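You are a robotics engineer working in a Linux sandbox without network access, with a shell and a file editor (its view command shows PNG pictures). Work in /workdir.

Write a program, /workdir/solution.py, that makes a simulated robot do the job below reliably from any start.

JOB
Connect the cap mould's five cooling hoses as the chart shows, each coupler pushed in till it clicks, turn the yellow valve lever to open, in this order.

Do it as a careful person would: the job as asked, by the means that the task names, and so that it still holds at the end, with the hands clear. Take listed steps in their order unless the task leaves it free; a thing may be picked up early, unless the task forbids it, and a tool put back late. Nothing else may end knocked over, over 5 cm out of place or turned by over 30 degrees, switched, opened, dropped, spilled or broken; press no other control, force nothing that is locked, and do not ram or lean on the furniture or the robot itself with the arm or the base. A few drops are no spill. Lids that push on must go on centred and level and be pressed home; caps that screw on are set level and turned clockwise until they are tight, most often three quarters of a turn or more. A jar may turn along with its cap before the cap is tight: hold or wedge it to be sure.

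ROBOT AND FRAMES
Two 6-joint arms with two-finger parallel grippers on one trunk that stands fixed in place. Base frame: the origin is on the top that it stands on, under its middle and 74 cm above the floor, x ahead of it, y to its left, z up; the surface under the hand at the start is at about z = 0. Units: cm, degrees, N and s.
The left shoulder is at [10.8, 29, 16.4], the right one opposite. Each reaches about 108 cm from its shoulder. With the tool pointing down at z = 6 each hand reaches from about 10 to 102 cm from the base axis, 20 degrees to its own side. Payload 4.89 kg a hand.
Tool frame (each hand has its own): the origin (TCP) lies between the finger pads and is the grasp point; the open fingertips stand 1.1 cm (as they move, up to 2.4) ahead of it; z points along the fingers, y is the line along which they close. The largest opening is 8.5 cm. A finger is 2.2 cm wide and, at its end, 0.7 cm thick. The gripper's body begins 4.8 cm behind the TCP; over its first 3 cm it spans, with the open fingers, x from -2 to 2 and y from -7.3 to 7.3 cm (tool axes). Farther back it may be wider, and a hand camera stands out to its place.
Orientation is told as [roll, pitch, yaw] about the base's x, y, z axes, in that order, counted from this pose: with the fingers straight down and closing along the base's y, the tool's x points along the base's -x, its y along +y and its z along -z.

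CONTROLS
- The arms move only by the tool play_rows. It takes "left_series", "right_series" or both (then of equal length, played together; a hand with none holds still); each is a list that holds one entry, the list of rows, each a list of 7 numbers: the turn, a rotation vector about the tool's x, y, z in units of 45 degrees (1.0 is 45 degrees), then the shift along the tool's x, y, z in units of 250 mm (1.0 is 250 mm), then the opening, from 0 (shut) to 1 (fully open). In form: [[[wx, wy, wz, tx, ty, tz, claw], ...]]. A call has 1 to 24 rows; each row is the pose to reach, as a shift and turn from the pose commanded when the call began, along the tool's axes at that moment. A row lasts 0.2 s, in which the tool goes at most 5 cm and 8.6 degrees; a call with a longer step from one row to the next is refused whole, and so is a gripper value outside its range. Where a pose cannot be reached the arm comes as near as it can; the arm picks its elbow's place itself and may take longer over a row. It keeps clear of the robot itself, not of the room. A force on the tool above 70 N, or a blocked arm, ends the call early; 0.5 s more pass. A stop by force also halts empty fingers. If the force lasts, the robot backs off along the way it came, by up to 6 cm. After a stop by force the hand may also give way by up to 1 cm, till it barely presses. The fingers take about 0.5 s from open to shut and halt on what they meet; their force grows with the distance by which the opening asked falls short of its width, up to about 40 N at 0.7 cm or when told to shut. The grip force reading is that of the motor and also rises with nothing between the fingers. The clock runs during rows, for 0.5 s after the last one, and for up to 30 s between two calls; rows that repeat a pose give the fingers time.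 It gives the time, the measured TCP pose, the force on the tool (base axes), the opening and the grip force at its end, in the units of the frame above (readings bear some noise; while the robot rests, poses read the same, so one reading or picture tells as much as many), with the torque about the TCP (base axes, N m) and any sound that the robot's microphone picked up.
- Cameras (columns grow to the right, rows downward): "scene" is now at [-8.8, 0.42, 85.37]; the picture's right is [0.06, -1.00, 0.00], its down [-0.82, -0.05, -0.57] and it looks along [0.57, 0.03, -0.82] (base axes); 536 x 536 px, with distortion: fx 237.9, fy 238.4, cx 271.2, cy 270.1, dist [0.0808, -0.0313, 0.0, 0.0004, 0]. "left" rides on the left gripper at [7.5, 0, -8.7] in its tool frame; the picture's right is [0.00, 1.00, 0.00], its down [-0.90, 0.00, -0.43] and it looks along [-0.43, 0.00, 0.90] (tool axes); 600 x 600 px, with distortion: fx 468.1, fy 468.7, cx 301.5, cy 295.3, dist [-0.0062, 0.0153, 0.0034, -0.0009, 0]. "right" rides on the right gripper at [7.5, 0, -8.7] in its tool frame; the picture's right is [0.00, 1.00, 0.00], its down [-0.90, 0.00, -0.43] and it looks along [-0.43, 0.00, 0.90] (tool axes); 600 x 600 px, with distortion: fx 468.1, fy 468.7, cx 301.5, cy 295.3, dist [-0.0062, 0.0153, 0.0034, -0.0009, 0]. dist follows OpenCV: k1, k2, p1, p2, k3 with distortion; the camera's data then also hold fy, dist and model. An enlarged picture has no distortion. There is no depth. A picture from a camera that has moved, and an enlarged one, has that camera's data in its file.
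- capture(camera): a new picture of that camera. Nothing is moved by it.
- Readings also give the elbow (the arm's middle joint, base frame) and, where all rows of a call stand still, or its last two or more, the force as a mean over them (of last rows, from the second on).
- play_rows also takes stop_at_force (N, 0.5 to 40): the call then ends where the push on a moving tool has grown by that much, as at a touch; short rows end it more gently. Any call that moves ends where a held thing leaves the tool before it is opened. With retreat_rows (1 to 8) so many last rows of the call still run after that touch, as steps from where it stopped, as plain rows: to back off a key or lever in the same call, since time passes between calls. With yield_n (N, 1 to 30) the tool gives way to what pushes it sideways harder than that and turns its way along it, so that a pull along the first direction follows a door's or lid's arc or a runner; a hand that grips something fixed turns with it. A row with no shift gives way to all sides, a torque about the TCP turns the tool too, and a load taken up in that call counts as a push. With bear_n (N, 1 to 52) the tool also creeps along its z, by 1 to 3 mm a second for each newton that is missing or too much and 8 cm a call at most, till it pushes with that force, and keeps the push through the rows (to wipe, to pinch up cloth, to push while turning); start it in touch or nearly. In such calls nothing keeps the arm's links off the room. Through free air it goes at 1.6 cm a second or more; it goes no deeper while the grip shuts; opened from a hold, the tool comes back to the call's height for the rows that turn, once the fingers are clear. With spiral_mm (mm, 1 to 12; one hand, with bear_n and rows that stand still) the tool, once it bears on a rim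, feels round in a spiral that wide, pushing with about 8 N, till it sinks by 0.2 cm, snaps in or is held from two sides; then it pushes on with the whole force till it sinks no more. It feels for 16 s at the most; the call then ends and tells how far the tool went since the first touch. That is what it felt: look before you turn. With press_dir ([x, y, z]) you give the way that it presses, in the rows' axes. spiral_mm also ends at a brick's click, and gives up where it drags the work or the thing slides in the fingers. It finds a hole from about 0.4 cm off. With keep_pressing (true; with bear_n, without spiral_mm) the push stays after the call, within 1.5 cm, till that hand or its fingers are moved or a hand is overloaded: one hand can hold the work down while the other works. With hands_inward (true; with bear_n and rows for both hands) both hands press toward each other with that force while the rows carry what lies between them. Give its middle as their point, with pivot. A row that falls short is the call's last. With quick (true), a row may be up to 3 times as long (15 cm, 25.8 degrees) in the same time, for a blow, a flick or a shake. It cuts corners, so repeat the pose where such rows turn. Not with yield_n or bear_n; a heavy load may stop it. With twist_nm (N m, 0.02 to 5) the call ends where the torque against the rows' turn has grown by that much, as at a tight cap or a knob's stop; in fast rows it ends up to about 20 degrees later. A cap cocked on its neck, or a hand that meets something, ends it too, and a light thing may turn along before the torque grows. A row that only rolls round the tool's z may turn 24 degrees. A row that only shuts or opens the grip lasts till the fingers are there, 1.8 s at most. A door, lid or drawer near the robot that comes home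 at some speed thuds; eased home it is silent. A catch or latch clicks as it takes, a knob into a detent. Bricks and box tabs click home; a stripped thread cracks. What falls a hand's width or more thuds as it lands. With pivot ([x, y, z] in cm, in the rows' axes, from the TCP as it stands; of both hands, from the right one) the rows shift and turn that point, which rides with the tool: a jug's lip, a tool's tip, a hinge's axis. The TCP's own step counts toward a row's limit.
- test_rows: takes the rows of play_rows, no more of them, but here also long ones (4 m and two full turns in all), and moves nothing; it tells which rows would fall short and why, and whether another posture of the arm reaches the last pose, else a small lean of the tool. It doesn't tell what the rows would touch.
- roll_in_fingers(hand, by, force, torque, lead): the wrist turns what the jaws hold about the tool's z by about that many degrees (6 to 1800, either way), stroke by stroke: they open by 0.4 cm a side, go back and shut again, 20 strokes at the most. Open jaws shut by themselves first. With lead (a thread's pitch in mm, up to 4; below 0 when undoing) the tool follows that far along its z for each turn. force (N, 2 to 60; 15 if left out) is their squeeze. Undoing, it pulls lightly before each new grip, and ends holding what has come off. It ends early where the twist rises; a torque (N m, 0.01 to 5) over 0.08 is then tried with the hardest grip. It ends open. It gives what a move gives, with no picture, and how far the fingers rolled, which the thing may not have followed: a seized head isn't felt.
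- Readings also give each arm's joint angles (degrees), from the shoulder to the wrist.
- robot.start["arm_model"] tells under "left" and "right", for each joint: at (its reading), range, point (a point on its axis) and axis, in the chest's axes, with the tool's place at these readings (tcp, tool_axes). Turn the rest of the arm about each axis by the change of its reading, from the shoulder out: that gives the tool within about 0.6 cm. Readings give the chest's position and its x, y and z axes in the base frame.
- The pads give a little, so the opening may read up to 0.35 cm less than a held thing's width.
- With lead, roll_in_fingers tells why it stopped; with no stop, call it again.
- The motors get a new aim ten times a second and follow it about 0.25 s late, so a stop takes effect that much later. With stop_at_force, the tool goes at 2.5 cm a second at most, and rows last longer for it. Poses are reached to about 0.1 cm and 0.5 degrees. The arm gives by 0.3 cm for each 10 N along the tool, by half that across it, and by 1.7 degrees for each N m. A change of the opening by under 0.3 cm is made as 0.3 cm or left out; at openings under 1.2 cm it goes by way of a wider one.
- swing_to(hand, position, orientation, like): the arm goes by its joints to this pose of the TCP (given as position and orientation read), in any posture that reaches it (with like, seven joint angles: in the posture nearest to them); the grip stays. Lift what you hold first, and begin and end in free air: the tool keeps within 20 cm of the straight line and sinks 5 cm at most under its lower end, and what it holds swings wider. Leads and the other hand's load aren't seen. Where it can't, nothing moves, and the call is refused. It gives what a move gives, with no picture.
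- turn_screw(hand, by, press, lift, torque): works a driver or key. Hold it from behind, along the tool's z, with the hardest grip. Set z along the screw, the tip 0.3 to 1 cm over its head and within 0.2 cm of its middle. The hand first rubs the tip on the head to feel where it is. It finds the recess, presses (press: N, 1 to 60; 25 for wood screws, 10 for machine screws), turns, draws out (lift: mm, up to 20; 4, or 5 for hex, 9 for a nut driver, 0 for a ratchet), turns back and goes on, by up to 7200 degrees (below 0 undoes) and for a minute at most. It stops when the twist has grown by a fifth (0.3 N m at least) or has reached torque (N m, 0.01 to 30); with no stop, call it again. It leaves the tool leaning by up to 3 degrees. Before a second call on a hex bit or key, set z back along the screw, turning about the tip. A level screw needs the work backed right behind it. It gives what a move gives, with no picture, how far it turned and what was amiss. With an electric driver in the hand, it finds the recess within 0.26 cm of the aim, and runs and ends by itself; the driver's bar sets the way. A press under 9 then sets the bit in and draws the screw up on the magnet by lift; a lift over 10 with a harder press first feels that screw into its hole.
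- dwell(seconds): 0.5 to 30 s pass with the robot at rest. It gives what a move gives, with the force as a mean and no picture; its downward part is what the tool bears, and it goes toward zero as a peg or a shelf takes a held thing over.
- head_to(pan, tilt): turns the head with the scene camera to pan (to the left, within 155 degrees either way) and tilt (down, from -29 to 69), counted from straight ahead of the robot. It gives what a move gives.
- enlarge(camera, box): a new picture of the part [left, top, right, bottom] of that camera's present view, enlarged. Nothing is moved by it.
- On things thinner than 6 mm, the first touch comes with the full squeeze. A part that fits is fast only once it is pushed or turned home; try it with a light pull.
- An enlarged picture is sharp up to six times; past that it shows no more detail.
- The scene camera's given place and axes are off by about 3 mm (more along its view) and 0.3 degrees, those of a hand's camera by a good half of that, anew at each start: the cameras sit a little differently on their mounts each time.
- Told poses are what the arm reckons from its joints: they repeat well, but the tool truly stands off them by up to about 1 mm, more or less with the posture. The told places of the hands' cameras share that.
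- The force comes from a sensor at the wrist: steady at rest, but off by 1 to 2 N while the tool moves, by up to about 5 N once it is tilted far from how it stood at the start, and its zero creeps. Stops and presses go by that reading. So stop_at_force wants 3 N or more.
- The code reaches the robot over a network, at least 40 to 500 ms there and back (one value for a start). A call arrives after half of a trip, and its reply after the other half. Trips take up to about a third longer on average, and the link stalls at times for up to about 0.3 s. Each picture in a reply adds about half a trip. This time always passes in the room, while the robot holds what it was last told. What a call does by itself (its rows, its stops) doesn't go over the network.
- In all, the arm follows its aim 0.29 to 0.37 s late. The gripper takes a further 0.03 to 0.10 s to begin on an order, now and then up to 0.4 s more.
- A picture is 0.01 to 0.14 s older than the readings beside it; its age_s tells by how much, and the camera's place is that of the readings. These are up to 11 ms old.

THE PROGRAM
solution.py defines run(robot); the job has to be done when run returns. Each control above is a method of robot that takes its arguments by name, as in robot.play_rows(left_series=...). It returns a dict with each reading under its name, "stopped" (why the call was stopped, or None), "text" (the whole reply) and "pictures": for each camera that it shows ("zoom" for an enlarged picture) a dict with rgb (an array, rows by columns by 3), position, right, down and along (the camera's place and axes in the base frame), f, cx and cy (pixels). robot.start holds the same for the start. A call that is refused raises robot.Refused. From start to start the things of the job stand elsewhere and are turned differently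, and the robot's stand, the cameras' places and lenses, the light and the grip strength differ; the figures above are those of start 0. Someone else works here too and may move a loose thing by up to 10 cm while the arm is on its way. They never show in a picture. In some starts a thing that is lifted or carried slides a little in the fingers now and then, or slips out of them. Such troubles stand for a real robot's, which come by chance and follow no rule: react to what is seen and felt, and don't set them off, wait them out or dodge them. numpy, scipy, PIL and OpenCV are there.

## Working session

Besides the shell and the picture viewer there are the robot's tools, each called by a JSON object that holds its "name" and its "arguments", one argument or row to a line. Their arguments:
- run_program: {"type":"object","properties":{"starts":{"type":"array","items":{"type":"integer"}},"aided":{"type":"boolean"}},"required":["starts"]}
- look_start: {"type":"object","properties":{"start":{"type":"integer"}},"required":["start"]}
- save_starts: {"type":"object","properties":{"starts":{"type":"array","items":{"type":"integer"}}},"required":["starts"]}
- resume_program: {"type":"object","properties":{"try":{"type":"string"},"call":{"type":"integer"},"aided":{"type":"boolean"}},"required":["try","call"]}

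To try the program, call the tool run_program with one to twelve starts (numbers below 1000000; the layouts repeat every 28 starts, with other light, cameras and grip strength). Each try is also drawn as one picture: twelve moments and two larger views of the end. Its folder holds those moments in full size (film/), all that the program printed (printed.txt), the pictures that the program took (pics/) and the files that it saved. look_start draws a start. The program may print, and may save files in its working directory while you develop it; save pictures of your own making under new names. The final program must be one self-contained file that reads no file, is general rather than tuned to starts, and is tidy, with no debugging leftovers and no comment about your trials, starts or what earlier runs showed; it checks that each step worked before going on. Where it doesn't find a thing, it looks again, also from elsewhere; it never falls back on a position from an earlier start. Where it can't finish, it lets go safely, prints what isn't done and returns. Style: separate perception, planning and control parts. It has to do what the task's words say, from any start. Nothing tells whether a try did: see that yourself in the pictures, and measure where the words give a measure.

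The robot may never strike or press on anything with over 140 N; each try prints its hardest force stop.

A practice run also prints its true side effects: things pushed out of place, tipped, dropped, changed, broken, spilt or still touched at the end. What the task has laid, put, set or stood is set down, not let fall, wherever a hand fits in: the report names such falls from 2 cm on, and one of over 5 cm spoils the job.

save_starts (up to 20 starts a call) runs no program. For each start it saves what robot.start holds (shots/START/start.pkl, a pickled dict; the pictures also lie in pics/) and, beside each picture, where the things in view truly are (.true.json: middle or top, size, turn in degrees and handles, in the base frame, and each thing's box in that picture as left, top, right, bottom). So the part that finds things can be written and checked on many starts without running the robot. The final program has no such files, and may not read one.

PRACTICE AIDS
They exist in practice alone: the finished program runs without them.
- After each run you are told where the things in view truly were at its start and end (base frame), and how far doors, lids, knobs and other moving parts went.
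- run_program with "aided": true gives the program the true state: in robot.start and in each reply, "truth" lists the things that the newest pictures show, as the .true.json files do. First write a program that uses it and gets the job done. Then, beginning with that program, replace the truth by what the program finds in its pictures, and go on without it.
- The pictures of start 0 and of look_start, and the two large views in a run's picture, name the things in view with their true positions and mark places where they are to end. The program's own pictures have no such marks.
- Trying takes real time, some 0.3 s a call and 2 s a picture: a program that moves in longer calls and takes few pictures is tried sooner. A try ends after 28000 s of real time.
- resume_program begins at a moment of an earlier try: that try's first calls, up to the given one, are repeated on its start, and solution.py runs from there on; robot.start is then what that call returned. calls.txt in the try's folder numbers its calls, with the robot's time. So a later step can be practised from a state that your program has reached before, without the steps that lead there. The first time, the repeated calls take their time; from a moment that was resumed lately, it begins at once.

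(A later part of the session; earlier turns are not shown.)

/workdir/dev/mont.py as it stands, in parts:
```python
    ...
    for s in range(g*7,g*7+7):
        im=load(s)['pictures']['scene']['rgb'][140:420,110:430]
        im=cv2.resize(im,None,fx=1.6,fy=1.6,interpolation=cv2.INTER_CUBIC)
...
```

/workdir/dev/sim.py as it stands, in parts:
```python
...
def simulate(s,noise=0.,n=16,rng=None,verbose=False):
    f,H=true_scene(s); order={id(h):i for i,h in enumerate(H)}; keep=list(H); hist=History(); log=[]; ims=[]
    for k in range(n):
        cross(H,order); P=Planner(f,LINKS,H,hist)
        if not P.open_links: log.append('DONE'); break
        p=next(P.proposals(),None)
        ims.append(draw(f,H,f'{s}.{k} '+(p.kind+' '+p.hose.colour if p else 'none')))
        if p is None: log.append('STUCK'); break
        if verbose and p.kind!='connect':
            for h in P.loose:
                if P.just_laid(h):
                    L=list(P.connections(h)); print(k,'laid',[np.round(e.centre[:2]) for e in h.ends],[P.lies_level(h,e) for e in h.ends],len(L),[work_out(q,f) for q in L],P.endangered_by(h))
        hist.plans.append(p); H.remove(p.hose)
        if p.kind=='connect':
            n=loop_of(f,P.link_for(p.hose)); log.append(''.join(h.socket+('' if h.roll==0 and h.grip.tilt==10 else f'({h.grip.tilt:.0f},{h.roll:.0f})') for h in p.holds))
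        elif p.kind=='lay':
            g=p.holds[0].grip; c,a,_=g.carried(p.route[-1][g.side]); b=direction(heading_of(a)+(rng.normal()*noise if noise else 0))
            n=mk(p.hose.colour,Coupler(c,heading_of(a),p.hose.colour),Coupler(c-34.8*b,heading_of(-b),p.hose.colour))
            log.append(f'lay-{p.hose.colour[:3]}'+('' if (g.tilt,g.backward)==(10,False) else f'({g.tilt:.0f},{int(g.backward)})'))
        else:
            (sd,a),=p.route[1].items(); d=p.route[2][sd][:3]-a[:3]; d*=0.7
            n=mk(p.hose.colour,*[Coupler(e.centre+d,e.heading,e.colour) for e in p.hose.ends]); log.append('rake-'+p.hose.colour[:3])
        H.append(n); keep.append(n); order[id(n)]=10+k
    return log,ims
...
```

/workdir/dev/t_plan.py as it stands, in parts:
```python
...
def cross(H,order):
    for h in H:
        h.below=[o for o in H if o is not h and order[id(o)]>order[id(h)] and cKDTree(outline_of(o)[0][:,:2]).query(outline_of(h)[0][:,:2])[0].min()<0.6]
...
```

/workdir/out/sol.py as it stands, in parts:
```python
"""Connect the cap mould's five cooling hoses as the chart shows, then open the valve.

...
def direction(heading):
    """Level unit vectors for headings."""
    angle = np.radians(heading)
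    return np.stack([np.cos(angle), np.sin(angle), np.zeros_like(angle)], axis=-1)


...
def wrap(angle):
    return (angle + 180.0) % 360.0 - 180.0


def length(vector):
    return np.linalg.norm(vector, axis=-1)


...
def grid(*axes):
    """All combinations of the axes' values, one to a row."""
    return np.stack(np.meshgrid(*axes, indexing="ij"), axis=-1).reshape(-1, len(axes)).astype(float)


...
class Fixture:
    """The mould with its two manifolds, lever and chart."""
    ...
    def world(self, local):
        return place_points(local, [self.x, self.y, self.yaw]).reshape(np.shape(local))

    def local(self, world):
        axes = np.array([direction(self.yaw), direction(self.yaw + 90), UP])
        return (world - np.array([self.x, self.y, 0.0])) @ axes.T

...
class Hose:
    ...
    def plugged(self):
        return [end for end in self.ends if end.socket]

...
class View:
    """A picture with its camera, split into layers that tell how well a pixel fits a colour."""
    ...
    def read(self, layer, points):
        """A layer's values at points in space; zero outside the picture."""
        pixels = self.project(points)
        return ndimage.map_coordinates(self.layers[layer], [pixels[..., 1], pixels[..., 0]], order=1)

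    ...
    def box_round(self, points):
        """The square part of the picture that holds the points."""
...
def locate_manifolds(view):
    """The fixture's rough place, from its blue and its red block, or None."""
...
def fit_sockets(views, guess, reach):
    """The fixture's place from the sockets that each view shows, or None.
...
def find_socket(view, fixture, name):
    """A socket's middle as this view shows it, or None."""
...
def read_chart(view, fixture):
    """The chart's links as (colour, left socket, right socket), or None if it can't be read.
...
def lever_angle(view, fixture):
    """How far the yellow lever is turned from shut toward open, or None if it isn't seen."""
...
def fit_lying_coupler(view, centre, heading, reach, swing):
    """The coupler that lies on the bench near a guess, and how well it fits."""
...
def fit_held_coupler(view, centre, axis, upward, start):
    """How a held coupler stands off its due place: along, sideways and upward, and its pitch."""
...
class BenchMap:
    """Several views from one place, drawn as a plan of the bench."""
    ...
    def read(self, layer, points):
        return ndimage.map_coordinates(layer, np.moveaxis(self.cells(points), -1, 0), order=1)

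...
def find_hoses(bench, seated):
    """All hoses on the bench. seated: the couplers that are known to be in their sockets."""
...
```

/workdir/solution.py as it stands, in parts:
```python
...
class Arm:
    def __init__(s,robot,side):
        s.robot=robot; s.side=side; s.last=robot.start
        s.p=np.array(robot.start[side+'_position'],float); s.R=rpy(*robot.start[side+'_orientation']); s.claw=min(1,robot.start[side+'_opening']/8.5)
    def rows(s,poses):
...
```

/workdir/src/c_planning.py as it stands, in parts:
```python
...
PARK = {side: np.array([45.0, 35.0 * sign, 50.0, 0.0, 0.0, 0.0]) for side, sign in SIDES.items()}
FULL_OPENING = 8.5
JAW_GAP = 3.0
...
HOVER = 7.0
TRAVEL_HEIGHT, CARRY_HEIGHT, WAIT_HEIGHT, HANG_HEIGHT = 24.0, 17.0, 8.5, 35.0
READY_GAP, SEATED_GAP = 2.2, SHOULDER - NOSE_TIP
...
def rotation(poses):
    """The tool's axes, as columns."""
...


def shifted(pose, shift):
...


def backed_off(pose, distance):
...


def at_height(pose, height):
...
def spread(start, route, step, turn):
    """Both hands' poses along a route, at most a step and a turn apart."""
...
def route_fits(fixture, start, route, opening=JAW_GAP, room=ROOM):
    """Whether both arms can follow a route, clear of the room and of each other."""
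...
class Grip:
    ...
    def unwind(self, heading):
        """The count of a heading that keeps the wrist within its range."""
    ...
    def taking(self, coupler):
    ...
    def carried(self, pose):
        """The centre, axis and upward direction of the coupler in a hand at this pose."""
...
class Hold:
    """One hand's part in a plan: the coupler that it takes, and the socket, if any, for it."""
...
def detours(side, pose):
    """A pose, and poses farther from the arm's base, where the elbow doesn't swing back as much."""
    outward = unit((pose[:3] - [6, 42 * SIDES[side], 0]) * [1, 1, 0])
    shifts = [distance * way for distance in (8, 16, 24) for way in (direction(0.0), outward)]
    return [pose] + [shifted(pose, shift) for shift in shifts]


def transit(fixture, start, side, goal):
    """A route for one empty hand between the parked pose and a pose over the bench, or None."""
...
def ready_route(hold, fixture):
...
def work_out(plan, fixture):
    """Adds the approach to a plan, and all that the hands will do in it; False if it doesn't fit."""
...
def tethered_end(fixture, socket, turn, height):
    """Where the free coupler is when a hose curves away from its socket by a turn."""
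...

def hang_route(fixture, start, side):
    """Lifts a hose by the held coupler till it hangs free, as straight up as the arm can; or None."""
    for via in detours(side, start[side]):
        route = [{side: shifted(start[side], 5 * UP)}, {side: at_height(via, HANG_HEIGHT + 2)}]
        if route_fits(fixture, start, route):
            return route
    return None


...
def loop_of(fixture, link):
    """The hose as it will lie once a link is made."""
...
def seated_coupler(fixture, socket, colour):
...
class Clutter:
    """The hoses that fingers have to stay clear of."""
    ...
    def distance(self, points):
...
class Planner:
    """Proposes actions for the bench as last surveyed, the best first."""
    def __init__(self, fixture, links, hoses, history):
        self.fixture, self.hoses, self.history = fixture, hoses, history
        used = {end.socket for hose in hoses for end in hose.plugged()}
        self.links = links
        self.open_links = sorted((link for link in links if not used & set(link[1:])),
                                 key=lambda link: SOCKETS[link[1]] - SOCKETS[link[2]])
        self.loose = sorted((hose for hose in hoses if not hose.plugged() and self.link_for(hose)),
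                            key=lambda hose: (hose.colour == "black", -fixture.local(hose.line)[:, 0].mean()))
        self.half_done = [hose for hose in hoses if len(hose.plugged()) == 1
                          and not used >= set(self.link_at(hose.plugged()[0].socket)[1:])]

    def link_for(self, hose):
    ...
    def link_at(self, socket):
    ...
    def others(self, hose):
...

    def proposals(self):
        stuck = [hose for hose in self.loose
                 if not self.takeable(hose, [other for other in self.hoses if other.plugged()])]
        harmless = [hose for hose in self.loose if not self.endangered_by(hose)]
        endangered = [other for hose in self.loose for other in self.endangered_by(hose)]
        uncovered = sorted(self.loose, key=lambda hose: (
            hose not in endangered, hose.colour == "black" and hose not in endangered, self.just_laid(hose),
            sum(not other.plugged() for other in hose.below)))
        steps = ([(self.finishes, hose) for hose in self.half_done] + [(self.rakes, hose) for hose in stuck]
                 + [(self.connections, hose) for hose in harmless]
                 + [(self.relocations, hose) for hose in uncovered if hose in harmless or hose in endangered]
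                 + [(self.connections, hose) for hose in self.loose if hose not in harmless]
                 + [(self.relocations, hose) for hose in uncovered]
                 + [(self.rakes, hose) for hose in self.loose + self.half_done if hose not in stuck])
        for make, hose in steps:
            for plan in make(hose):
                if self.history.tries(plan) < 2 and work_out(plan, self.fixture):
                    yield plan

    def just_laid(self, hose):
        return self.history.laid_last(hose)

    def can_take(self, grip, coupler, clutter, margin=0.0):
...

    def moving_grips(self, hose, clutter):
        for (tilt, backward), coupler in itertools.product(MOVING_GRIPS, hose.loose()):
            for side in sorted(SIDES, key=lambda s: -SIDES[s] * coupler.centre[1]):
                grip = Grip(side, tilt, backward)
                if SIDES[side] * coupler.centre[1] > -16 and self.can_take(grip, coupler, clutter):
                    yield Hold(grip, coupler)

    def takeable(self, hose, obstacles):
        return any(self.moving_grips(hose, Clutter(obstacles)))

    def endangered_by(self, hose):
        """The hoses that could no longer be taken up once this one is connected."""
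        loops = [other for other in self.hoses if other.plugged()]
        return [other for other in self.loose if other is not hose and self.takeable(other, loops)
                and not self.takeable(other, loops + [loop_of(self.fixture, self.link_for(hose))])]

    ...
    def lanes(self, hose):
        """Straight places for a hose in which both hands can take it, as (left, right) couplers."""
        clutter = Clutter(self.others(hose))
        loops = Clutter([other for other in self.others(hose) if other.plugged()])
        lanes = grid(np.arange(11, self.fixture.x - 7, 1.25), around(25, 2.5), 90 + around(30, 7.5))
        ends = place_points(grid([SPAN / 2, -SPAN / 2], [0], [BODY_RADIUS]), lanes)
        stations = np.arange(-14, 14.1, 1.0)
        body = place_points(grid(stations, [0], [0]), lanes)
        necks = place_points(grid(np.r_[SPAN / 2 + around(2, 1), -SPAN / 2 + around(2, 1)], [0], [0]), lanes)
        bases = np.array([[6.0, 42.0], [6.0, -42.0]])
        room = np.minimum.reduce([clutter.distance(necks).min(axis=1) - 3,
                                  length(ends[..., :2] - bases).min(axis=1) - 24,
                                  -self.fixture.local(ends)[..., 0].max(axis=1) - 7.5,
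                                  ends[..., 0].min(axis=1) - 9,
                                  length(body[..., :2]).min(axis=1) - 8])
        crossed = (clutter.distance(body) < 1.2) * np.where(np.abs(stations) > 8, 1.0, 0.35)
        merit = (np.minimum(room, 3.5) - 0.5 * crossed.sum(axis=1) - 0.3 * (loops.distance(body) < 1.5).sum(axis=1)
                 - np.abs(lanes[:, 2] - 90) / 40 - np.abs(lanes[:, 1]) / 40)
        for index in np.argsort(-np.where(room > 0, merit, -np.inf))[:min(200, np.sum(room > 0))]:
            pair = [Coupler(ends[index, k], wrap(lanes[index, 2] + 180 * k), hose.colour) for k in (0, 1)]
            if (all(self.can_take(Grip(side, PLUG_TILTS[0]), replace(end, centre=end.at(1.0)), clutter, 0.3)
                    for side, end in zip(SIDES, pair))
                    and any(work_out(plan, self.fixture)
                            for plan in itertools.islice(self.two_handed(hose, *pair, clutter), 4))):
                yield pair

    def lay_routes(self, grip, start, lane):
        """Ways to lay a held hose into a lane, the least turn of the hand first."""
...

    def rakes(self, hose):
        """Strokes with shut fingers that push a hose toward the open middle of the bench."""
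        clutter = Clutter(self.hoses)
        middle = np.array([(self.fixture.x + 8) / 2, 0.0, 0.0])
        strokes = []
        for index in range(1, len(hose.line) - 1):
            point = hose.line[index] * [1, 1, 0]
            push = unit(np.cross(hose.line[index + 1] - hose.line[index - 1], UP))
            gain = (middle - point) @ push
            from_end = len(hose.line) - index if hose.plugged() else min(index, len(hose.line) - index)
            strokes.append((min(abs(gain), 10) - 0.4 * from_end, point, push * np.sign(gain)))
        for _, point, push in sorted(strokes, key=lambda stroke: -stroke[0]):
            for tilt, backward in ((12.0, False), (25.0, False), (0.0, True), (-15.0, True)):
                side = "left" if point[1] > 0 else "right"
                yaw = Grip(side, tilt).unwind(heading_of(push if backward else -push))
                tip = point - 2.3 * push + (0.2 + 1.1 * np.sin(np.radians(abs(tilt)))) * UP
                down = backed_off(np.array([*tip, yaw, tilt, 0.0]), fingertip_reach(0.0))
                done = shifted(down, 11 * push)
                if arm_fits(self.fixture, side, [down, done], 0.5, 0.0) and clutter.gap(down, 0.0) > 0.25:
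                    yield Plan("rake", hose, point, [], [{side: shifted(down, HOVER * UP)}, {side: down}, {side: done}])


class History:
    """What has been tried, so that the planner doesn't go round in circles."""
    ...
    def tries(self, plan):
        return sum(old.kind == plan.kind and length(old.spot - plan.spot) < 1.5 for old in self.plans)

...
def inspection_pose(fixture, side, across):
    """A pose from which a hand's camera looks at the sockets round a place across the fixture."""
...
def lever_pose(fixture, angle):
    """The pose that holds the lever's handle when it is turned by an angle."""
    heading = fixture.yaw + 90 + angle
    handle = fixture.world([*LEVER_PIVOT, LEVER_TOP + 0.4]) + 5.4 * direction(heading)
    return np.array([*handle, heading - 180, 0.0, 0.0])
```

View /workdir/out/t.png

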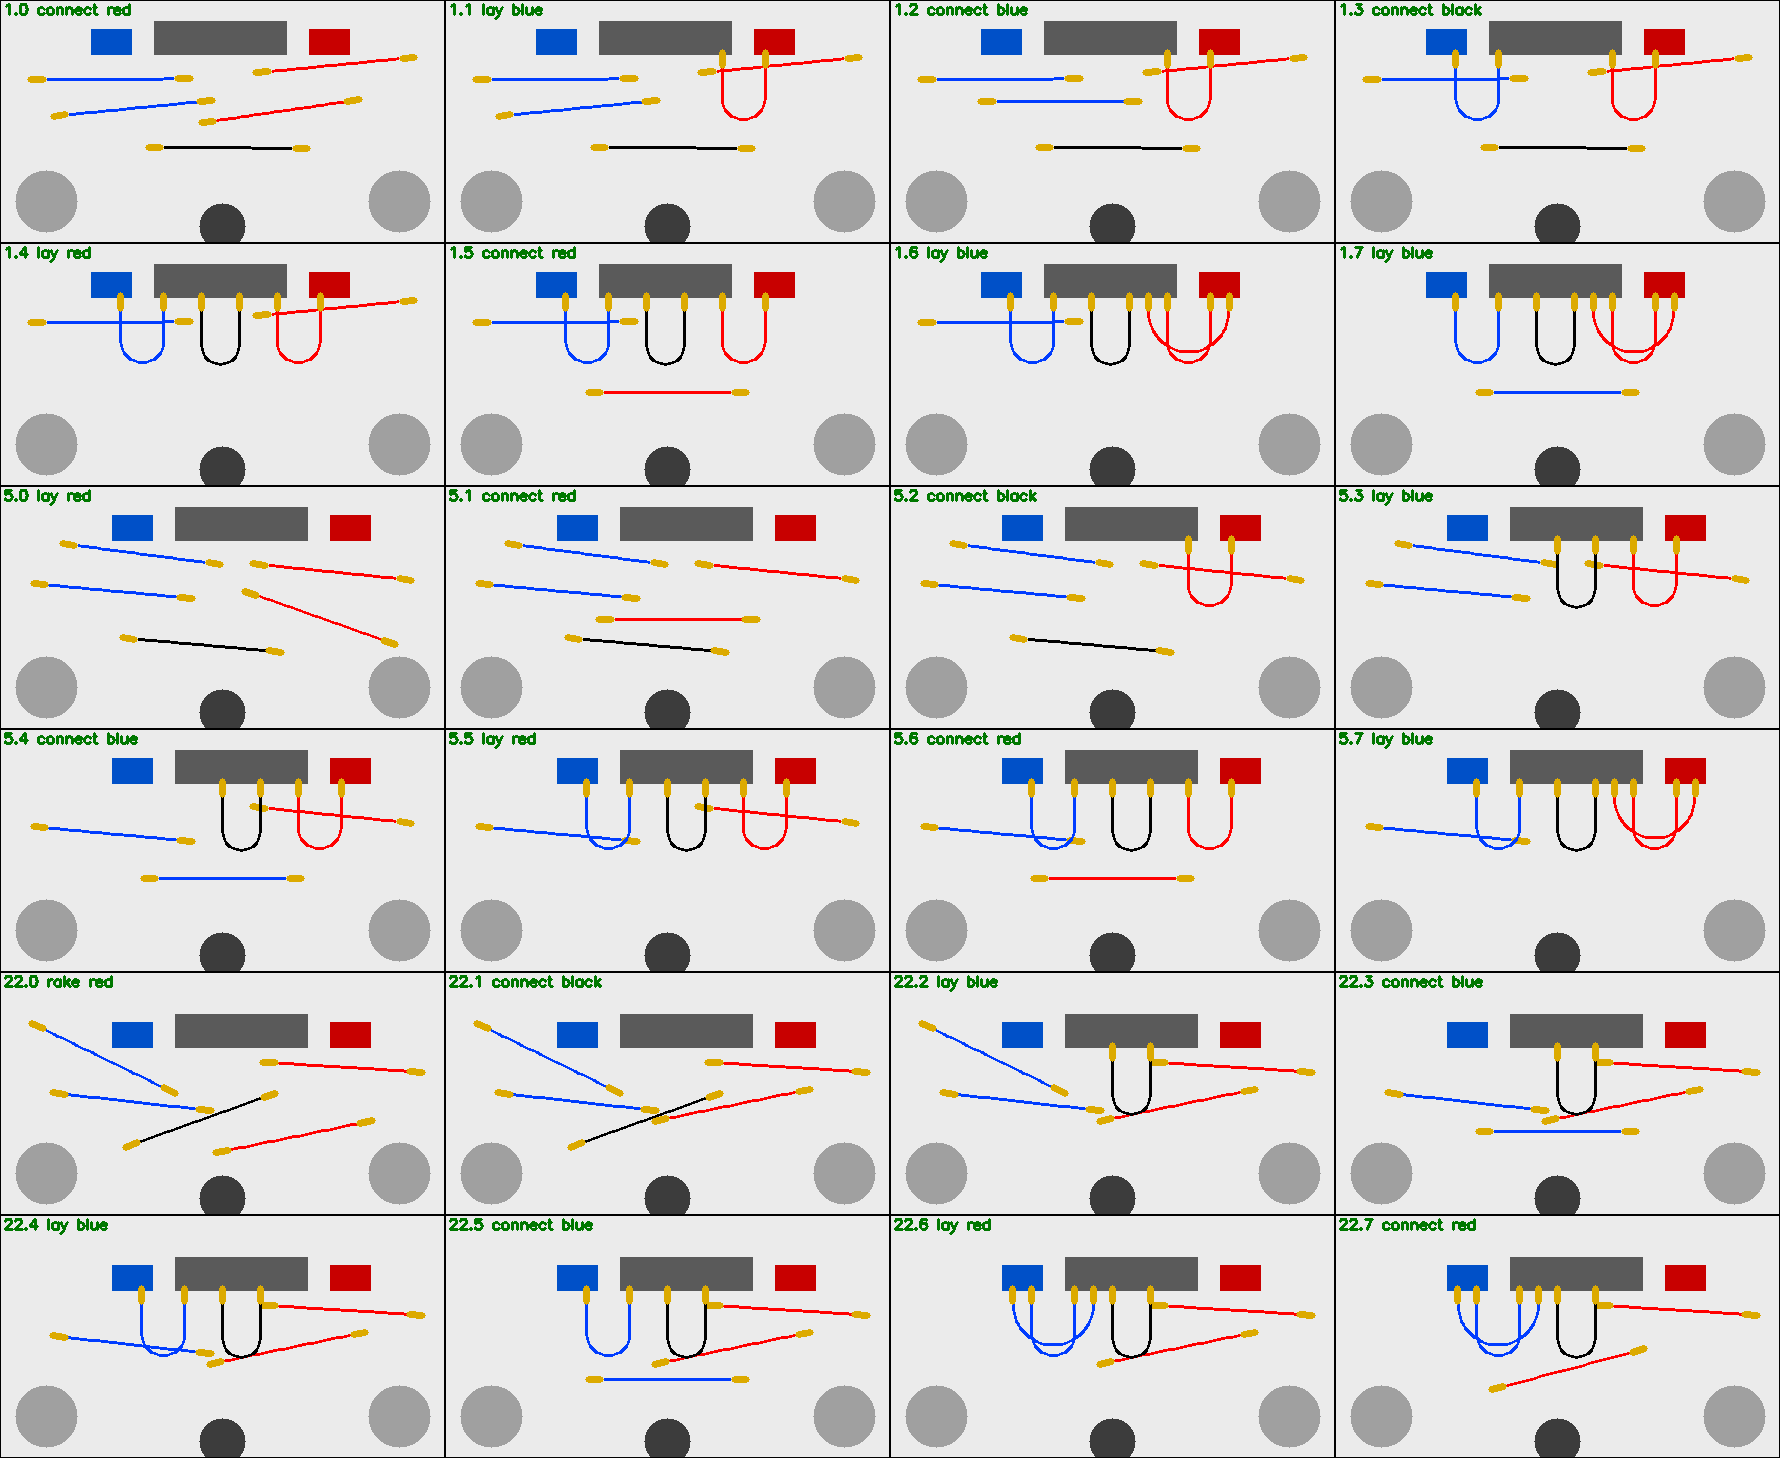

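```bash
cd /workdir; python3 - <<'E'
p='src/c_planning.py'; s=open(p).read()
a=s.index("    def proposals(self):"); b=s.index("    def just_laid(self, hose):")
s=s[:a]+'''    def proposals(self):
        """Hoses that a loop would shut in go first, and the middle loop, which shuts in most, last."""
        stuck = [hose for hose in self.loose if not self.takeable(hose, self.loops)]
        threats = {hose: self.endangered_by(hose) for hose in self.loose}
        harmless = [hose for hose in self.loose if not threats[hose]]
        outer = [hose for hose in harmless if hose.colour != "black"]
        endangered = [hose for hose in self.loose if any(hose in others for others in threats.values())]
        stages = ((self.finishes, self.half_done), (self.rakes, stuck), (self.connections, outer),
                  (self.connections, [hose for hose in harmless if hose in endangered or self.just_laid(hose)]),
                  (self.relocations, endangered), (self.relocations, outer), (self.connections, harmless),
                  (self.relocations, harmless), (self.connections, self.loose), (self.relocations, self.loose),
                  (self.rakes, self.half_done + self.loose))
        done = set()
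        for make, hoses in stages:
            for hose in sorted(hoses, key=lambda h: sum(other not in self.loops for other in h.below)):
                if (make, hose) not in done:
                    done.add((make, hose))
                    yield from (plan for plan in make(hose)
                                if self.history.tries(plan) < 2 and work_out(plan, self.fixture))

'''+s[b:]
s=s.replace('''        self.links = links
''','''        self.links = links
        self.loops = [hose for hose in hoses if hose.plugged()]
''')
s=s.replace("key=lambda hose: (hose.colour == \"black\", -fixture.local(hose.line)[:, 0].mean()))","key=lambda hose: -fixture.local(hose.line)[:, 0].mean())")
s=s.replace('''    def moving_grips(self, hose, clutter):''','''    def moving_grips(self, hose, clutter, margin=0.0):''')
s=s.replace('''                if SIDES[side] * coupler.centre[1] > -16 and self.can_take(grip, coupler, clutter):
                    yield Hold(grip, coupler)''','''                if (SIDES[side] * coupler.centre[1] > -16 and self.can_take(grip, coupler, clutter, margin)
                        and hang_route(self.fixture, {**PARK, side: grip.taking(coupler)}, side)):
                    yield Hold(grip, coupler)''')
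s=s.replace('''    def takeable(self, hose, obstacles):
        return any(self.moving_grips(hose, Clutter(obstacles)))''','''    def takeable(self, hose, obstacles, margin=0.0):
        return any(self.moving_grips(hose, Clutter(obstacles), margin))''')
s=s.replace('''        loops = [other for other in self.hoses if other.plugged()]
        return [other for other in self.loose if other is not hose and self.takeable(other, loops)
                and not self.takeable(other, loops + [loop_of(self.fixture, self.link_for(hose))])]''','''        loops = self.loops + [loop_of(self.fixture, self.link_for(hose))]
        return [other for other in self.loose if other is not hose and self.takeable(other, self.loops, 0.6)
                and not self.takeable(other, loops, 0.6)]''')
s=s.replace("        loops = Clutter([other for other in self.others(hose) if other.plugged()])\n","        loops = Clutter(self.loops)\n")
s=s.replace('''    shifts = [distance * way for distance in (8, 16, 24) for way in (direction(0.0), outward)]''','''    ways = (direction(0.0), outward, direction(-70.0 * SIDES[side]))
    shifts = [distance * way for distance in (8, 16, 24) for way in ways]''')
s=s.replace('''        room = np.minimum.reduce([clutter.distance(necks).min(axis=1) - 3,''','''        room = np.minimum.reduce([clutter.distance(necks).min(axis=1) - 3,
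                                  3 * (clutter.distance(body[:, np.abs(stations) > 9.5]).min(axis=1) - 1.2),''')
s=s.replace("length(ends[..., :2] - bases).min(axis=1) - 24,","length(ends[..., :2] - bases).min(axis=1) - 22,")
s=s.replace('''        return sum(old.kind == plan.kind and length(old.spot - plan.spot) < 1.5 for old in self.plans)''','''        return sum((old.kind, old.hose.colour) == (plan.kind, plan.hose.colour) and length(old.spot - plan.spot) < 1.5
                   for old in self.plans)''')
open(p,'w').write(s)
E
sed -i "s/n=loop_of(f,P.link_for(p.hose)); log/hist.plans.clear(); n=loop_of(f,P.link_for(p.hose)); log/" dev/sim.py; python3 dev/sim.py noise
```

```text
0 C6 B1 lay-blu(0,0) A2 lay-red D5 lay-bla 34 DONE 2s
1 C6 lay-blu B1 lay-red D5 lay-blu A2 34 DONE 2s
2 C6 lay-blu B1 lay-red(22,0) D5 lay-blu A2 lay-bla 34 DONE 2s
3 lay-red(0,0) lay-red C(6,-0)6 lay-blu(22,0) B1 lay-blu A2 lay-red D(6,-12)5 lay-bla 34 DONE 4s
4 lay-red C6 lay-blu(10,1) B1 lay-red D5 lay-blu A2 lay-bla 34 DONE 3s
5 lay-red C6 lay-blu(10,1) B1 lay-red D5 lay-blu(-12,0) A2 34 DONE 2s
6 rake-red lay-red C6 lay-red lay-blu lay-blu B1 lay-red lay-red lay-red rake-blu rake-blu rake-blu rake-blu rake-blu rake-blu 8s
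7 lay-red(-12,1) C6 lay-blu(22,1) B1 lay-bla 34 lay-blu A2 lay-red D5 DONE 3s
8 C6 lay-red D5 lay-blu B1 lay-blu A2 34 DONE 2s
9 lay-blu B1 lay-red C6 lay-blu(-12,1) A2 lay-red D5 lay-bla 34 DONE 3s
10 lay-blu B1 lay-red C6 lay-blu A2 lay-red D5 lay-bla(0,0) 34 DONE 3s
11 C6 lay-blu(10,1) B1 lay-red D5 lay-blu(0,0) A2 34 DONE 2s
12 B1 lay-blu(-12,0) A2 lay-red C6 lay-red(0,0) D5 34 DONE 2s
13 lay-blu B1 lay-red C6 lay-blu A2 lay-red(-12,0) D5 34 DONE 2s
14 lay-blu B(6,0)1 lay-blu A(6,12)2 lay-bla(22,0) 34 rake-red lay-red C6 rake-red rake-red rake-red rake-red rake-red rake-red rake-red 7s
15 B1 lay-blu(10,1) lay-blu A2 lay-red C6 lay-red D5 34 DONE 2s
16 B1 lay-blu(10,1) A2 lay-red C6 lay-red D5 lay-bla 34 DONE 2s
17 B1 C6 lay-blu A2 lay-red(22,0) D5 lay-bla 34 DONE 2s
18 B1 lay-blu(0,0) A2 lay-red C6 lay-red D5 lay-bla 34 DONE 2s
19 lay-red C6 lay-red D5 lay-bla 34 lay-blu lay-blu B1 A2 DONE 3s
20 lay-blu B1 lay-red C6 lay-red D5 lay-blu A2 34 DONE 2s
21 rake-red B(6,0)1 C6 lay-blu A2 lay-red D5 3(6,0)4 DONE 2s
22 rake-red lay-blu B1 lay-red(-12,0) C(10,-12)6 lay-red(22,0) D(6,-12)5 34 lay-blu A2 DONE 3s
23 C6 lay-blu B1 lay-red D5 lay-blu A2 34 DONE 2s
24 B1 lay-blu(10,1) A2 lay-red(22,0) C6 lay-red(10,1) D5 lay-bla 34 DONE 4s
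25 B1 lay-blu A2 lay-red C6 lay-red D5 34 DONE 2s
26 rake-red B1 lay-blu(10,1) A2 lay-red C6 D5 34 DONE 2s
27 lay-blu B1 lay-red C6 lay-blu A2 lay-red D5 34 DONE 3s
```

```bash
cd /workdir; python3 - <<'E'
p='src/c_planning.py'; s=open(p).read()
s=s.replace('''def hang_route(fixture, start, side):''','''def unswing_route(hold, fixture, anchor, turn):
    """Takes the free coupler from over its socket back to the bench, where the hose curves by a turn."""
    way = np.sign(SOCKETS[anchor] - SOCKETS[hold.socket])
    steps = [(now, WAIT_HEIGHT) for now in np.linspace(180, turn, 4)] + [(turn, BODY_RADIUS)]
    return [{hold.grip.side: hold.grip.pose(tethered_end(fixture, anchor, way * now, height),
                                            fixture.yaw + way * (now - 180))} for now, height in steps]


def hang_route(fixture, start, side):''')
s=s.replace('''    def rakes(self, hose):''','''    def set_down_routes(self, hose, hold, start, anchor):
        """Ways to put down the one coupler that is still held; anchor: the socket of the other, if any."""
        if anchor:
            clutter = Clutter(self.others(hose))
            routes = [unswing_route(hold, self.fixture, anchor, turn) for turn in (80, 70, 90, 60, 100, 45, 110, 120)]
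            routes.sort(key=lambda route: clutter.gap(route[-1][hold.grip.side]) < 0.5)
        else:
            routes = (route for lane in itertools.islice(self.lanes(hose), 8)
                      for route in self.lay_routes(hold.grip, start, lane))
        return (route for route in routes if route_fits(self.fixture, start, route))

    def rakes(self, hose):''')
open(p,'w').write(s)
E
cat > src/d_control.py <<'E'
# ======================================================================================
# Control
# ======================================================================================

class Setback(Exception):
    """A step didn't go as planned."""


class Arms:
    """Moves the hands along routes and keeps the latest readings."""
    MAX_ROWS = 24

    def __init__(self, robot):
        self.robot = robot
        self.pose = {side: np.zeros(6) for side in SIDES}
        self.jaws = {side: min(FULL_OPENING, robot.start[side + "_opening"]) for side in SIDES}
        self.clicked = False
        self.note(robot.start)

    def note(self, reply):
        self.reply = reply
        self.clicked |= any(line.startswith("heard") and ("snap" in line or "click" in line)
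                            for line in reply["text"].splitlines())
        for side in SIDES:
            turn = Rotation.from_euler("xyz", reply[side + "_orientation"], degrees=True)
            yaw, roll, pitch = turn.as_euler("ZXY", degrees=True)
            before = self.pose[side][3]
            self.pose[side] = np.array([*reply[side + "_position"], before + wrap(yaw - before), -pitch, roll])

    def opening(self, side):
        return self.reply[side + "_opening"]

    def series(self, base, poses, sides):
        rows = {}
        for side in sides:
            track, axes = np.array([pose[side] for pose in poses]), rotation(base[side])
            turns = Rotation.from_matrix(axes.T @ rotation(track)).as_rotvec(degrees=True) / 45
            shifts = (track[:, :3] - base[side][:3]) @ axes / 25
            rows[side + "_series"] = [np.c_[turns, shifts, np.full(len(track), self.jaws[side] / FULL_OPENING)].tolist()]
        return rows

    def play(self, base, poses, sides, **options):
        try:
            self.note(self.robot.play_rows(**self.series(base, poses, sides), **options))
        except self.robot.Refused as refusal:
            raise Setback(f"a move was refused: {refusal}") from refusal

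    def follow(self, route, step=4.5, touch=None):
        """Follows a route. With touch, a push of that force ends it, and the result is True."""
        sides = {side for waypoint in route for side in waypoint}
        base = dict(self.pose)
        poses = spread(base, route + route[-1:], step, 7.0)
        for first in range(0, len(poses), self.MAX_ROWS):
            part = poses[first:first + self.MAX_ROWS]
            self.play(base, part, sides, **({"stop_at_force": touch} if touch else {}))
            base, stopped = part[-1], self.reply["stopped"]
            if stopped and touch and "as was asked" in stopped:
                return True
            if stopped:
                raise Setback(stopped)
            for side in sides:
                error = self.pose[side] - base[side]
                if length(error[:3]) > 1.0 or length(error[3:]) > 5:
                    raise Setback(f"the {side} hand fell short")
        return False

    def set_jaws(self, sides, opening):
        self.jaws.update(dict.fromkeys(sides, opening))
        self.play(self.pose, [self.pose], sides)

    def feel_for_bore(self, side, axis):
        """Presses along an axis and feels round in a spiral till the nose sinks in."""
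        press = (axis @ rotation(self.pose[side])).tolist()
        self.play(self.pose, [self.pose] * 3, [side], bear_n=30, spiral_mm=6, press_dir=press)

    def can_follow(self, route):
        """Asks the robot whether its arms reach the route's waypoints."""
        poses = spread(self.pose, route, 100.0, 100.0)[:self.MAX_ROWS]
        sides = {side for waypoint in route for side in waypoint}
        try:
            return "fall short" not in self.robot.test_rows(**self.series(self.pose, poses, sides))["text"]
        except self.robot.Refused:
            return True


class Eyes:
    """Takes pictures and hands them to perception."""
    HEAD_POSES = ((0, 62), (12, 55), (-12, 68))

    def __init__(self, robot):
        self.robot = robot
        self.shift = np.zeros(3)
        self.overview = None
        self.head_poses = itertools.cycle(self.HEAD_POSES)

    def turn_head(self):
        pan, tilt = next(self.head_poses)
        self.robot.head_to(pan=pan, tilt=tilt)
        self.overview = View(self.robot.capture(camera="scene")["pictures"]["scene"], self.shift)

    def zoom(self, points):
        box = self.overview.box_round(points)
        return View(self.robot.enlarge(camera="scene", box=box)["pictures"]["zoom"], self.shift)

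    def hand(self, side):
        return View(self.robot.capture(camera=side)["pictures"][side])

    def persist(self, look, what):
        """Looks, from other head poses too, till something is found."""
        for _ in range(2 * len(self.HEAD_POSES)):
            found = look()
            if found is not None:
                return found
            self.turn_head()
        raise Setback(f"{what} wasn't found")

    def fixture(self):
        rough = locate_manifolds(self.overview)
        if rough is None:
            return None
        view = self.zoom(rough.world(grid([-4, 8], [-35, 35], [0, 10])))
        return fit_sockets([(view, SOCKETS)], rough, 2.1)

    def chart(self, fixture):
        return read_chart(self.zoom(fixture.world(grid([15], [-23, 23], [13, 39]))), fixture)

    def lever(self, fixture):
        return lever_angle(self.zoom(fixture.world(grid([-9, 9], [18, 38], [LEVER_TOP]))), fixture)

    def bench(self, fixture):
        halves = ((-3, fixture.y + BENCH_HALF_WIDTH - 3), (fixture.y - BENCH_HALF_WIDTH + 3, 3))
        return BenchMap([self.zoom(grid([-4, fixture.x + 10], half, [0])) for half in halves], fixture)


class Job:
    MAX_ROUNDS = 45
    TOUCH = 9.0

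    def __init__(self, robot):
        self.arms, self.eyes = Arms(robot), Eyes(robot)
        self.fixture = self.links = self.planner = None
        self.history = History()
        self.seated = {}
        self.held = {}
        self.grip_fits = {}
        self.trail = []
        self.valve_open = False

    # ---- the job as a whole ----------------------------------------------------------

    def run(self):
        try:
            self.get_bearings()
            self.connect_hoses()
            self.open_valve()
        except Setback as setback:
            print("Giving up:", setback)
            self.let_go_and_park()
        self.report()

    def report(self):
        missing = [name for name in SOCKETS if name not in self.seated]
        if missing:
            print("Not done: no coupler is seated in", ", ".join(missing))
        print("The valve is open." if self.valve_open else "Not done: the valve isn't open.")

    def get_bearings(self):
        """Finds the fixture, reads the chart and trues the head's camera by those of the hands."""
        self.arms.jaws = dict.fromkeys(SIDES, JAW_GAP)
        self.arms.follow([{side: at_height(pose, PARK[side][2]) for side, pose in self.arms.pose.items()}, PARK])
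        self.eyes.turn_head()
        seen = self.eyes.persist(self.eyes.fixture, "the mould")
        self.links = self.eyes.persist(lambda: self.eyes.chart(seen), "the chart")
        print("Chart:", ", ".join(f"{colour} {left}-{right}" for colour, left, right in self.links))
        self.fixture = seen
        self.arms.follow([{side: inspection_pose(seen, side, 18.6 * sign) for side, sign in SIDES.items()}])
        close = fit_sockets([(self.eyes.hand("left"), "AB12"), (self.eyes.hand("right"), "56CD")], seen, 1.5)
        self.arms.follow([PARK])
        if close is not None:
            self.fixture = Fixture(close.x, close.y, seen.yaw)
            self.eyes.shift = np.array([close.x - seen.x, close.y - seen.y, 0.0])

    def connect_hoses(self):
        idle = 0
        for _ in range(self.MAX_ROUNDS):
            hoses = self.survey()
            if len(self.seated) == len(SOCKETS):
                return
            self.planner = Planner(self.fixture, self.links, hoses, self.history)
            plan = next((plan for plan in itertools.islice(self.planner.proposals(), 40)
                         if self.arms.can_follow(plan.rehearsal)), None)
            if plan is None:
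                idle += 1
                if idle > len(Eyes.HEAD_POSES):
                    raise Setback("no way is left to take up the remaining hoses")
                self.eyes.turn_head()
                continue
            idle = 0
            self.history.plans.append(plan)
            print(f"{plan.kind} {plan.hose.colour}", *(hold.socket for hold in plan.holds if hold.socket))
            try:
                self.carry_out(plan)
            except Setback as setback:
                print("  setback:", setback)
                self.recover(plan)
        raise Setback("too many rounds")

    def survey(self):
        bench = self.eyes.bench(self.fixture)
        return find_hoses(bench, list(self.seated.values()))

    # ---- actions ---------------------------------------------------------------------

    def carry_out(self, plan):
        if plan.kind == "rake":
            return self.rake(plan)
        self.arms.follow(plan.approach)
        self.take(plan.holds)
        if plan.kind == "lay":
            return self.lay(plan.holds[0].grip.side, plan.route)
        self.carry(plan.route)
        for hold in plan.holds:
            self.plug(hold)
            self.release([hold.grip.side])
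        self.history.plans.clear()

    def take(self, holds):
        """Looks at the couplers from above, and grips them."""
        poses = {}
        for hold in holds:
            side, due = hold.grip.side, hold.coupler
            seen, fit = fit_lying_coupler(self.eyes.hand(side), due.centre, due.heading, 1.25, 20)
            if fit < 0.55 or length(seen.centre - due.centre) > 1.3 or seen.colour != due.colour:
                raise Setback(f"the {side} hand doesn't find its coupler where it lay")
            poses[side] = hold.grip.pose(seen.centre, hold.grip.unwind(due.heading) + wrap(seen.heading - due.heading))
        self.arms.follow([{side: backed_off(pose, 4.5) for side, pose in poses.items()}])
        self.lower(poses, 0.35)
        self.arms.set_jaws(poses, 0.0)
        for hold in holds:
            if abs(self.arms.opening(hold.grip.side) - 2 * BODY_RADIUS + 0.05) > 0.25:
                raise Setback(f"the {hold.grip.side} hand didn't get its coupler")
        self.held = {hold.grip.side: hold for hold in holds}
        self.trail = [poses]
        self.grip_fits = {hold.grip.side: self.fit_grip(hold, self.eyes.hand(hold.grip.side), np.zeros(4))[0]
                          for hold in holds if hold.socket}

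    def lower(self, poses, tolerance):
        """Goes down to poses by touch; it is a setback to meet something early."""
        if self.arms.follow([poses], step=0.5, touch=self.TOUCH):
            if any(self.arms.pose[side][2] - pose[2] > tolerance for side, pose in poses.items()):
                raise Setback("the fingers came down on something")

    def fit_grip(self, hold, view, start):
        return fit_held_coupler(view, *hold.grip.carried(self.arms.pose[hold.grip.side]), start)

    def carry(self, route, step=3.5):
        self.trail += route
        self.arms.follow(route, step)
        for side in self.held:
            if self.arms.opening(side) < 2 * BODY_RADIUS - 0.4:
                raise Setback(f"the coupler slipped from the {side} hand")

    def lay(self, side, route):
        """Carries the held coupler along a route that ends on the bench, and lets go there."""
        self.carry(route[:-1], step=3.0)
        self.arms.follow(route[-1:], step=0.5, touch=self.TOUCH)
        self.release([side])

    def release(self, sides):
        self.arms.set_jaws(sides, JAW_GAP)
        for side in sides:
            self.held.pop(side, None)
        self.arms.follow([{side: backed_off(self.arms.pose[side], HOVER) for side in sides}], step=3.0)
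        for side in sorted(sides):
            self.park(side)

    def park(self, side):
        pose = self.arms.pose[side]
        way = transit(self.fixture, self.arms.pose, side, PARK[side])
        self.arms.follow(way or [{side: at_height(shifted(pose, [4, 0, 0]), max(pose[2], TRAVEL_HEIGHT))},
                                 {side: PARK[side]}])

    def plug(self, hold):
        """Lines the held coupler up with its socket by sight, and pushes it in till it clicks."""
        side, inward = hold.grip.side, direction(self.fixture.yaw)
        self.carry(ready_route(hold, self.fixture), step=2.5)
        view = self.eyes.hand(side)
        socket = find_socket(view, self.fixture, hold.socket)
        if socket is None:
            raise Setback(f"socket {hold.socket} isn't in sight")
        shift, fit = self.fit_grip(hold, view, self.grip_fits[side])
        centre, axis, upward = hold.grip.carried(self.arms.pose[side])
        nose = centre + (NOSE_TIP + self.grip_fits[side][0]) * axis + shift[1] * np.cross(upward, axis)
        mouth = shifted(self.arms.pose[side], socket - nose)

        def depth():
            return (self.arms.pose[side] - mouth)[:3] @ inward

        def push(force):
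            goal = shifted(self.arms.pose[side], (1.2 - SEATED_GAP - depth()) * inward)
            self.arms.follow([{side: goal}], step=0.15, touch=force)

        self.arms.follow([{side: shifted(mouth, -0.6 * inward)}], step=1.0)
        self.arms.clicked = False
        push(14)
        if not self.arms.clicked and depth() < 0.6:
            self.arms.feel_for_bore(side, inward)
        for force in (30, 40):
            if not self.arms.clicked and depth() > 0.6:
                push(force)
        if not self.arms.clicked:
            raise Setback(f"no click at socket {hold.socket}")
        self.seated[hold.socket] = seated_coupler(self.fixture, hold.socket, hold.coupler.colour)

    def rake(self, plan):
        (side,) = plan.route[0]
        self.arms.jaws[side] = 0.0
        self.arms.follow(plan.approach)
        self.lower(plan.route[1], 0.35)
        self.arms.follow(plan.route[2:], step=0.5, touch=15)
        self.arms.follow([{side: backed_off(self.arms.pose[side], HOVER)}])
        self.arms.jaws[side] = JAW_GAP
        self.park(side)

    def open_valve(self):
        for _ in range(4):
            angle = self.eyes.persist(lambda: self.eyes.lever(self.fixture), "the lever")
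            self.valve_open = angle > 86
            if self.valve_open:
                return
            start = lever_pose(self.fixture, angle)
            self.arms.jaws["left"] = 4.2
            self.arms.follow([{"left": at_height(start, TRAVEL_HEIGHT + 4)}, {"left": shifted(start, 4.5 * UP)}])
            self.lower({"left": start}, 0.8)
            self.arms.set_jaws(["left"], 2.35)
            arc = [{"left": lever_pose(self.fixture, turn)} for turn in np.linspace(angle, 95, 20)[1:]]
            self.arms.follow(arc, step=0.5, touch=30)
            self.arms.set_jaws(["left"], 4.2)
            self.arms.follow([{"left": at_height(self.arms.pose["left"], TRAVEL_HEIGHT + 4)}, {"left": PARK["left"]}])
        raise Setback("the lever doesn't turn all the way")

    # ---- after a setback -------------------------------------------------------------

    def recover(self, plan):
        """Sets down what is still held, where it can be taken up again, and parks."""
        for _ in range(3):
            try:
                return self.set_down(plan)
            except Setback as setback:
                print("  setback while setting down:", setback)
        self.let_go_and_park()

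    def set_down(self, plan):
        arms = self.arms
        self.held = {side: hold for side, hold in self.held.items() if arms.opening(side) > 0.5}
        for side, hold in self.held.items():
            centre, axis, _ = hold.grip.carried(arms.pose[side])
            gap = -self.fixture.local(centre + NOSE_TIP * axis)[0]
            if hold.socket and gap < 1.0 and abs(centre[2] - SOCKET_HEIGHT) < 1.5:
                arms.follow([{side: shifted(arms.pose[side], (gap - READY_GAP) * axis)}], step=0.4, touch=25)
        empty = [side for side in SIDES if side not in self.held and length(arms.pose[side] - PARK[side]) > 3]
        if empty:
            self.release(empty)
        if len(self.held) == 1:
            ((side, hold),) = self.held.items()
            partner = hold.socket and next(n for n in self.planner.link_at(hold.socket)[1:] if n != hold.socket)
            anchor = partner if partner in self.seated else None
            route = next(self.planner.set_down_routes(plan.hose, hold, arms.pose, anchor), None)
            if route:
                return self.lay(side, route)
        if self.held:
            self.retrace()

    def retrace(self):
        """Takes what is held back the way it came, and lets go of it on the bench."""
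        track = [{side: poses[side] for side in self.held}
                 for poses in itertools.accumulate(self.trail, lambda before, now: {**before, **now})]
        nearest = int(np.argmin([sum(length(poses[side] - self.arms.pose[side]) for side in poses) for poses in track]))
        self.arms.follow(track[max(nearest, 1):0:-1] + [{s: shifted(p, 3 * UP) for s, p in track[0].items()}], step=3.0)
        self.arms.follow(track[:1], step=0.5, touch=self.TOUCH)
        self.release(list(self.held))

    def let_go_and_park(self):
        """The last resort: lowers what is held till it touches, opens and draws back."""
        if self.fixture is None:
            return
        for side in SIDES:
            try:
                if side in self.held:
                    low = at_height(self.arms.pose[side], BODY_RADIUS + 2.0)
                    self.arms.follow([{side: low}], step=0.5, touch=self.TOUCH)
                if length(self.arms.pose[side] - PARK[side]) > 3:
                    self.release([side])
            except Setback as setback:
                print(f"The {side} hand couldn't draw back:", setback)


def run(robot):
    Job(robot).run()
E
cat > src/z_debug.py <<'E'


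# ------------------------------------------------------------------ development only
import time as _time
np.set_printoptions(precision=2, suppress=True)
_LOG = open("log.txt", "w")
def _log(*a):
    print(*a, file=_LOG, flush=True)
def _wrap(owner, name, show):
    old = getattr(owner, name) if not isinstance(owner, dict) else owner[name]
    def new(*a, **k):
        out = old(*a, **k)
        show(out, *a, **k)
        return out
    if isinstance(owner, dict): owner[name] = new
    else: setattr(owner, name, new)
def _play(out, self, base, poses, sides, **o):
    r = self.reply
    extra = [l for l in r["text"].splitlines() if not l.startswith(("left_", "right_", "time_s", "chest", "head "))]
    _log("t%.1f n%d" % (r["time_s"], len(poses)), o or "", *["%s %s F%s T%s op%.2f" % (s[0], self.pose[s], np.array(r[s + "_force"]), np.array(r[s + "_torque"]), r[s + "_opening"]) for s in sorted(sides)], [e[:230] for e in extra] or "")
_wrap(Arms, "play", _play)
_wrap(Arms, "can_follow", lambda out, *a: _log("can_follow", out))
_wrap(globals(), "fit_sockets", lambda out, *a: _log("fit_sockets", out))
_wrap(globals(), "find_socket", lambda out, v, f, n: _log("find_socket", n, None if out is None else out - f.socket(n)))
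_wrap(globals(), "fit_held_coupler", lambda out, *a: _log("held", out[0], "%.2f" % out[1]))
_wrap(globals(), "lever_angle", lambda out, *a: _log("lever", out))
_wrap(globals(), "fit_lying_coupler", lambda out, v, c, h, reach, swing: swing < 90 and _log("hover", out[0].centre - c, "%.1f" % wrap(out[0].heading - h), out[0].colour, "%.2f" % out[1]))
_wrap(globals(), "find_hoses", lambda out, b, seated: _log("SURVEY", b.fixture, *["\n   %s %s below %s" % (h.colour, [e.socket or "(%.1f,%.1f,%.0f)" % (e.centre[0], e.centre[1], e.heading) for e in h.ends], [o.colour for o in h.below]) for h in out]))
_old_carry_out = Job.carry_out
def _carry_out(self, plan):
    _log("PLAN", plan.kind, plan.hose.colour, [(h.grip, h.socket, h.roll) for h in plan.holds], plan.route[-1])
    return _old_carry_out(self, plan)
Job.carry_out = _carry_out
E
cat > dev/build.sh <<'E'
#!/bin/bash
cd /workdir; cat src/[a-d]_*.py > solution.py; for f in "$@"; do cat src/$f.py >> solution.py; done; python3 -m py_compile solution.py && wc -l solution.py
E
chmod +x dev/build.sh; dev/build.sh z_debug
```

```text
1596 solution.py
```

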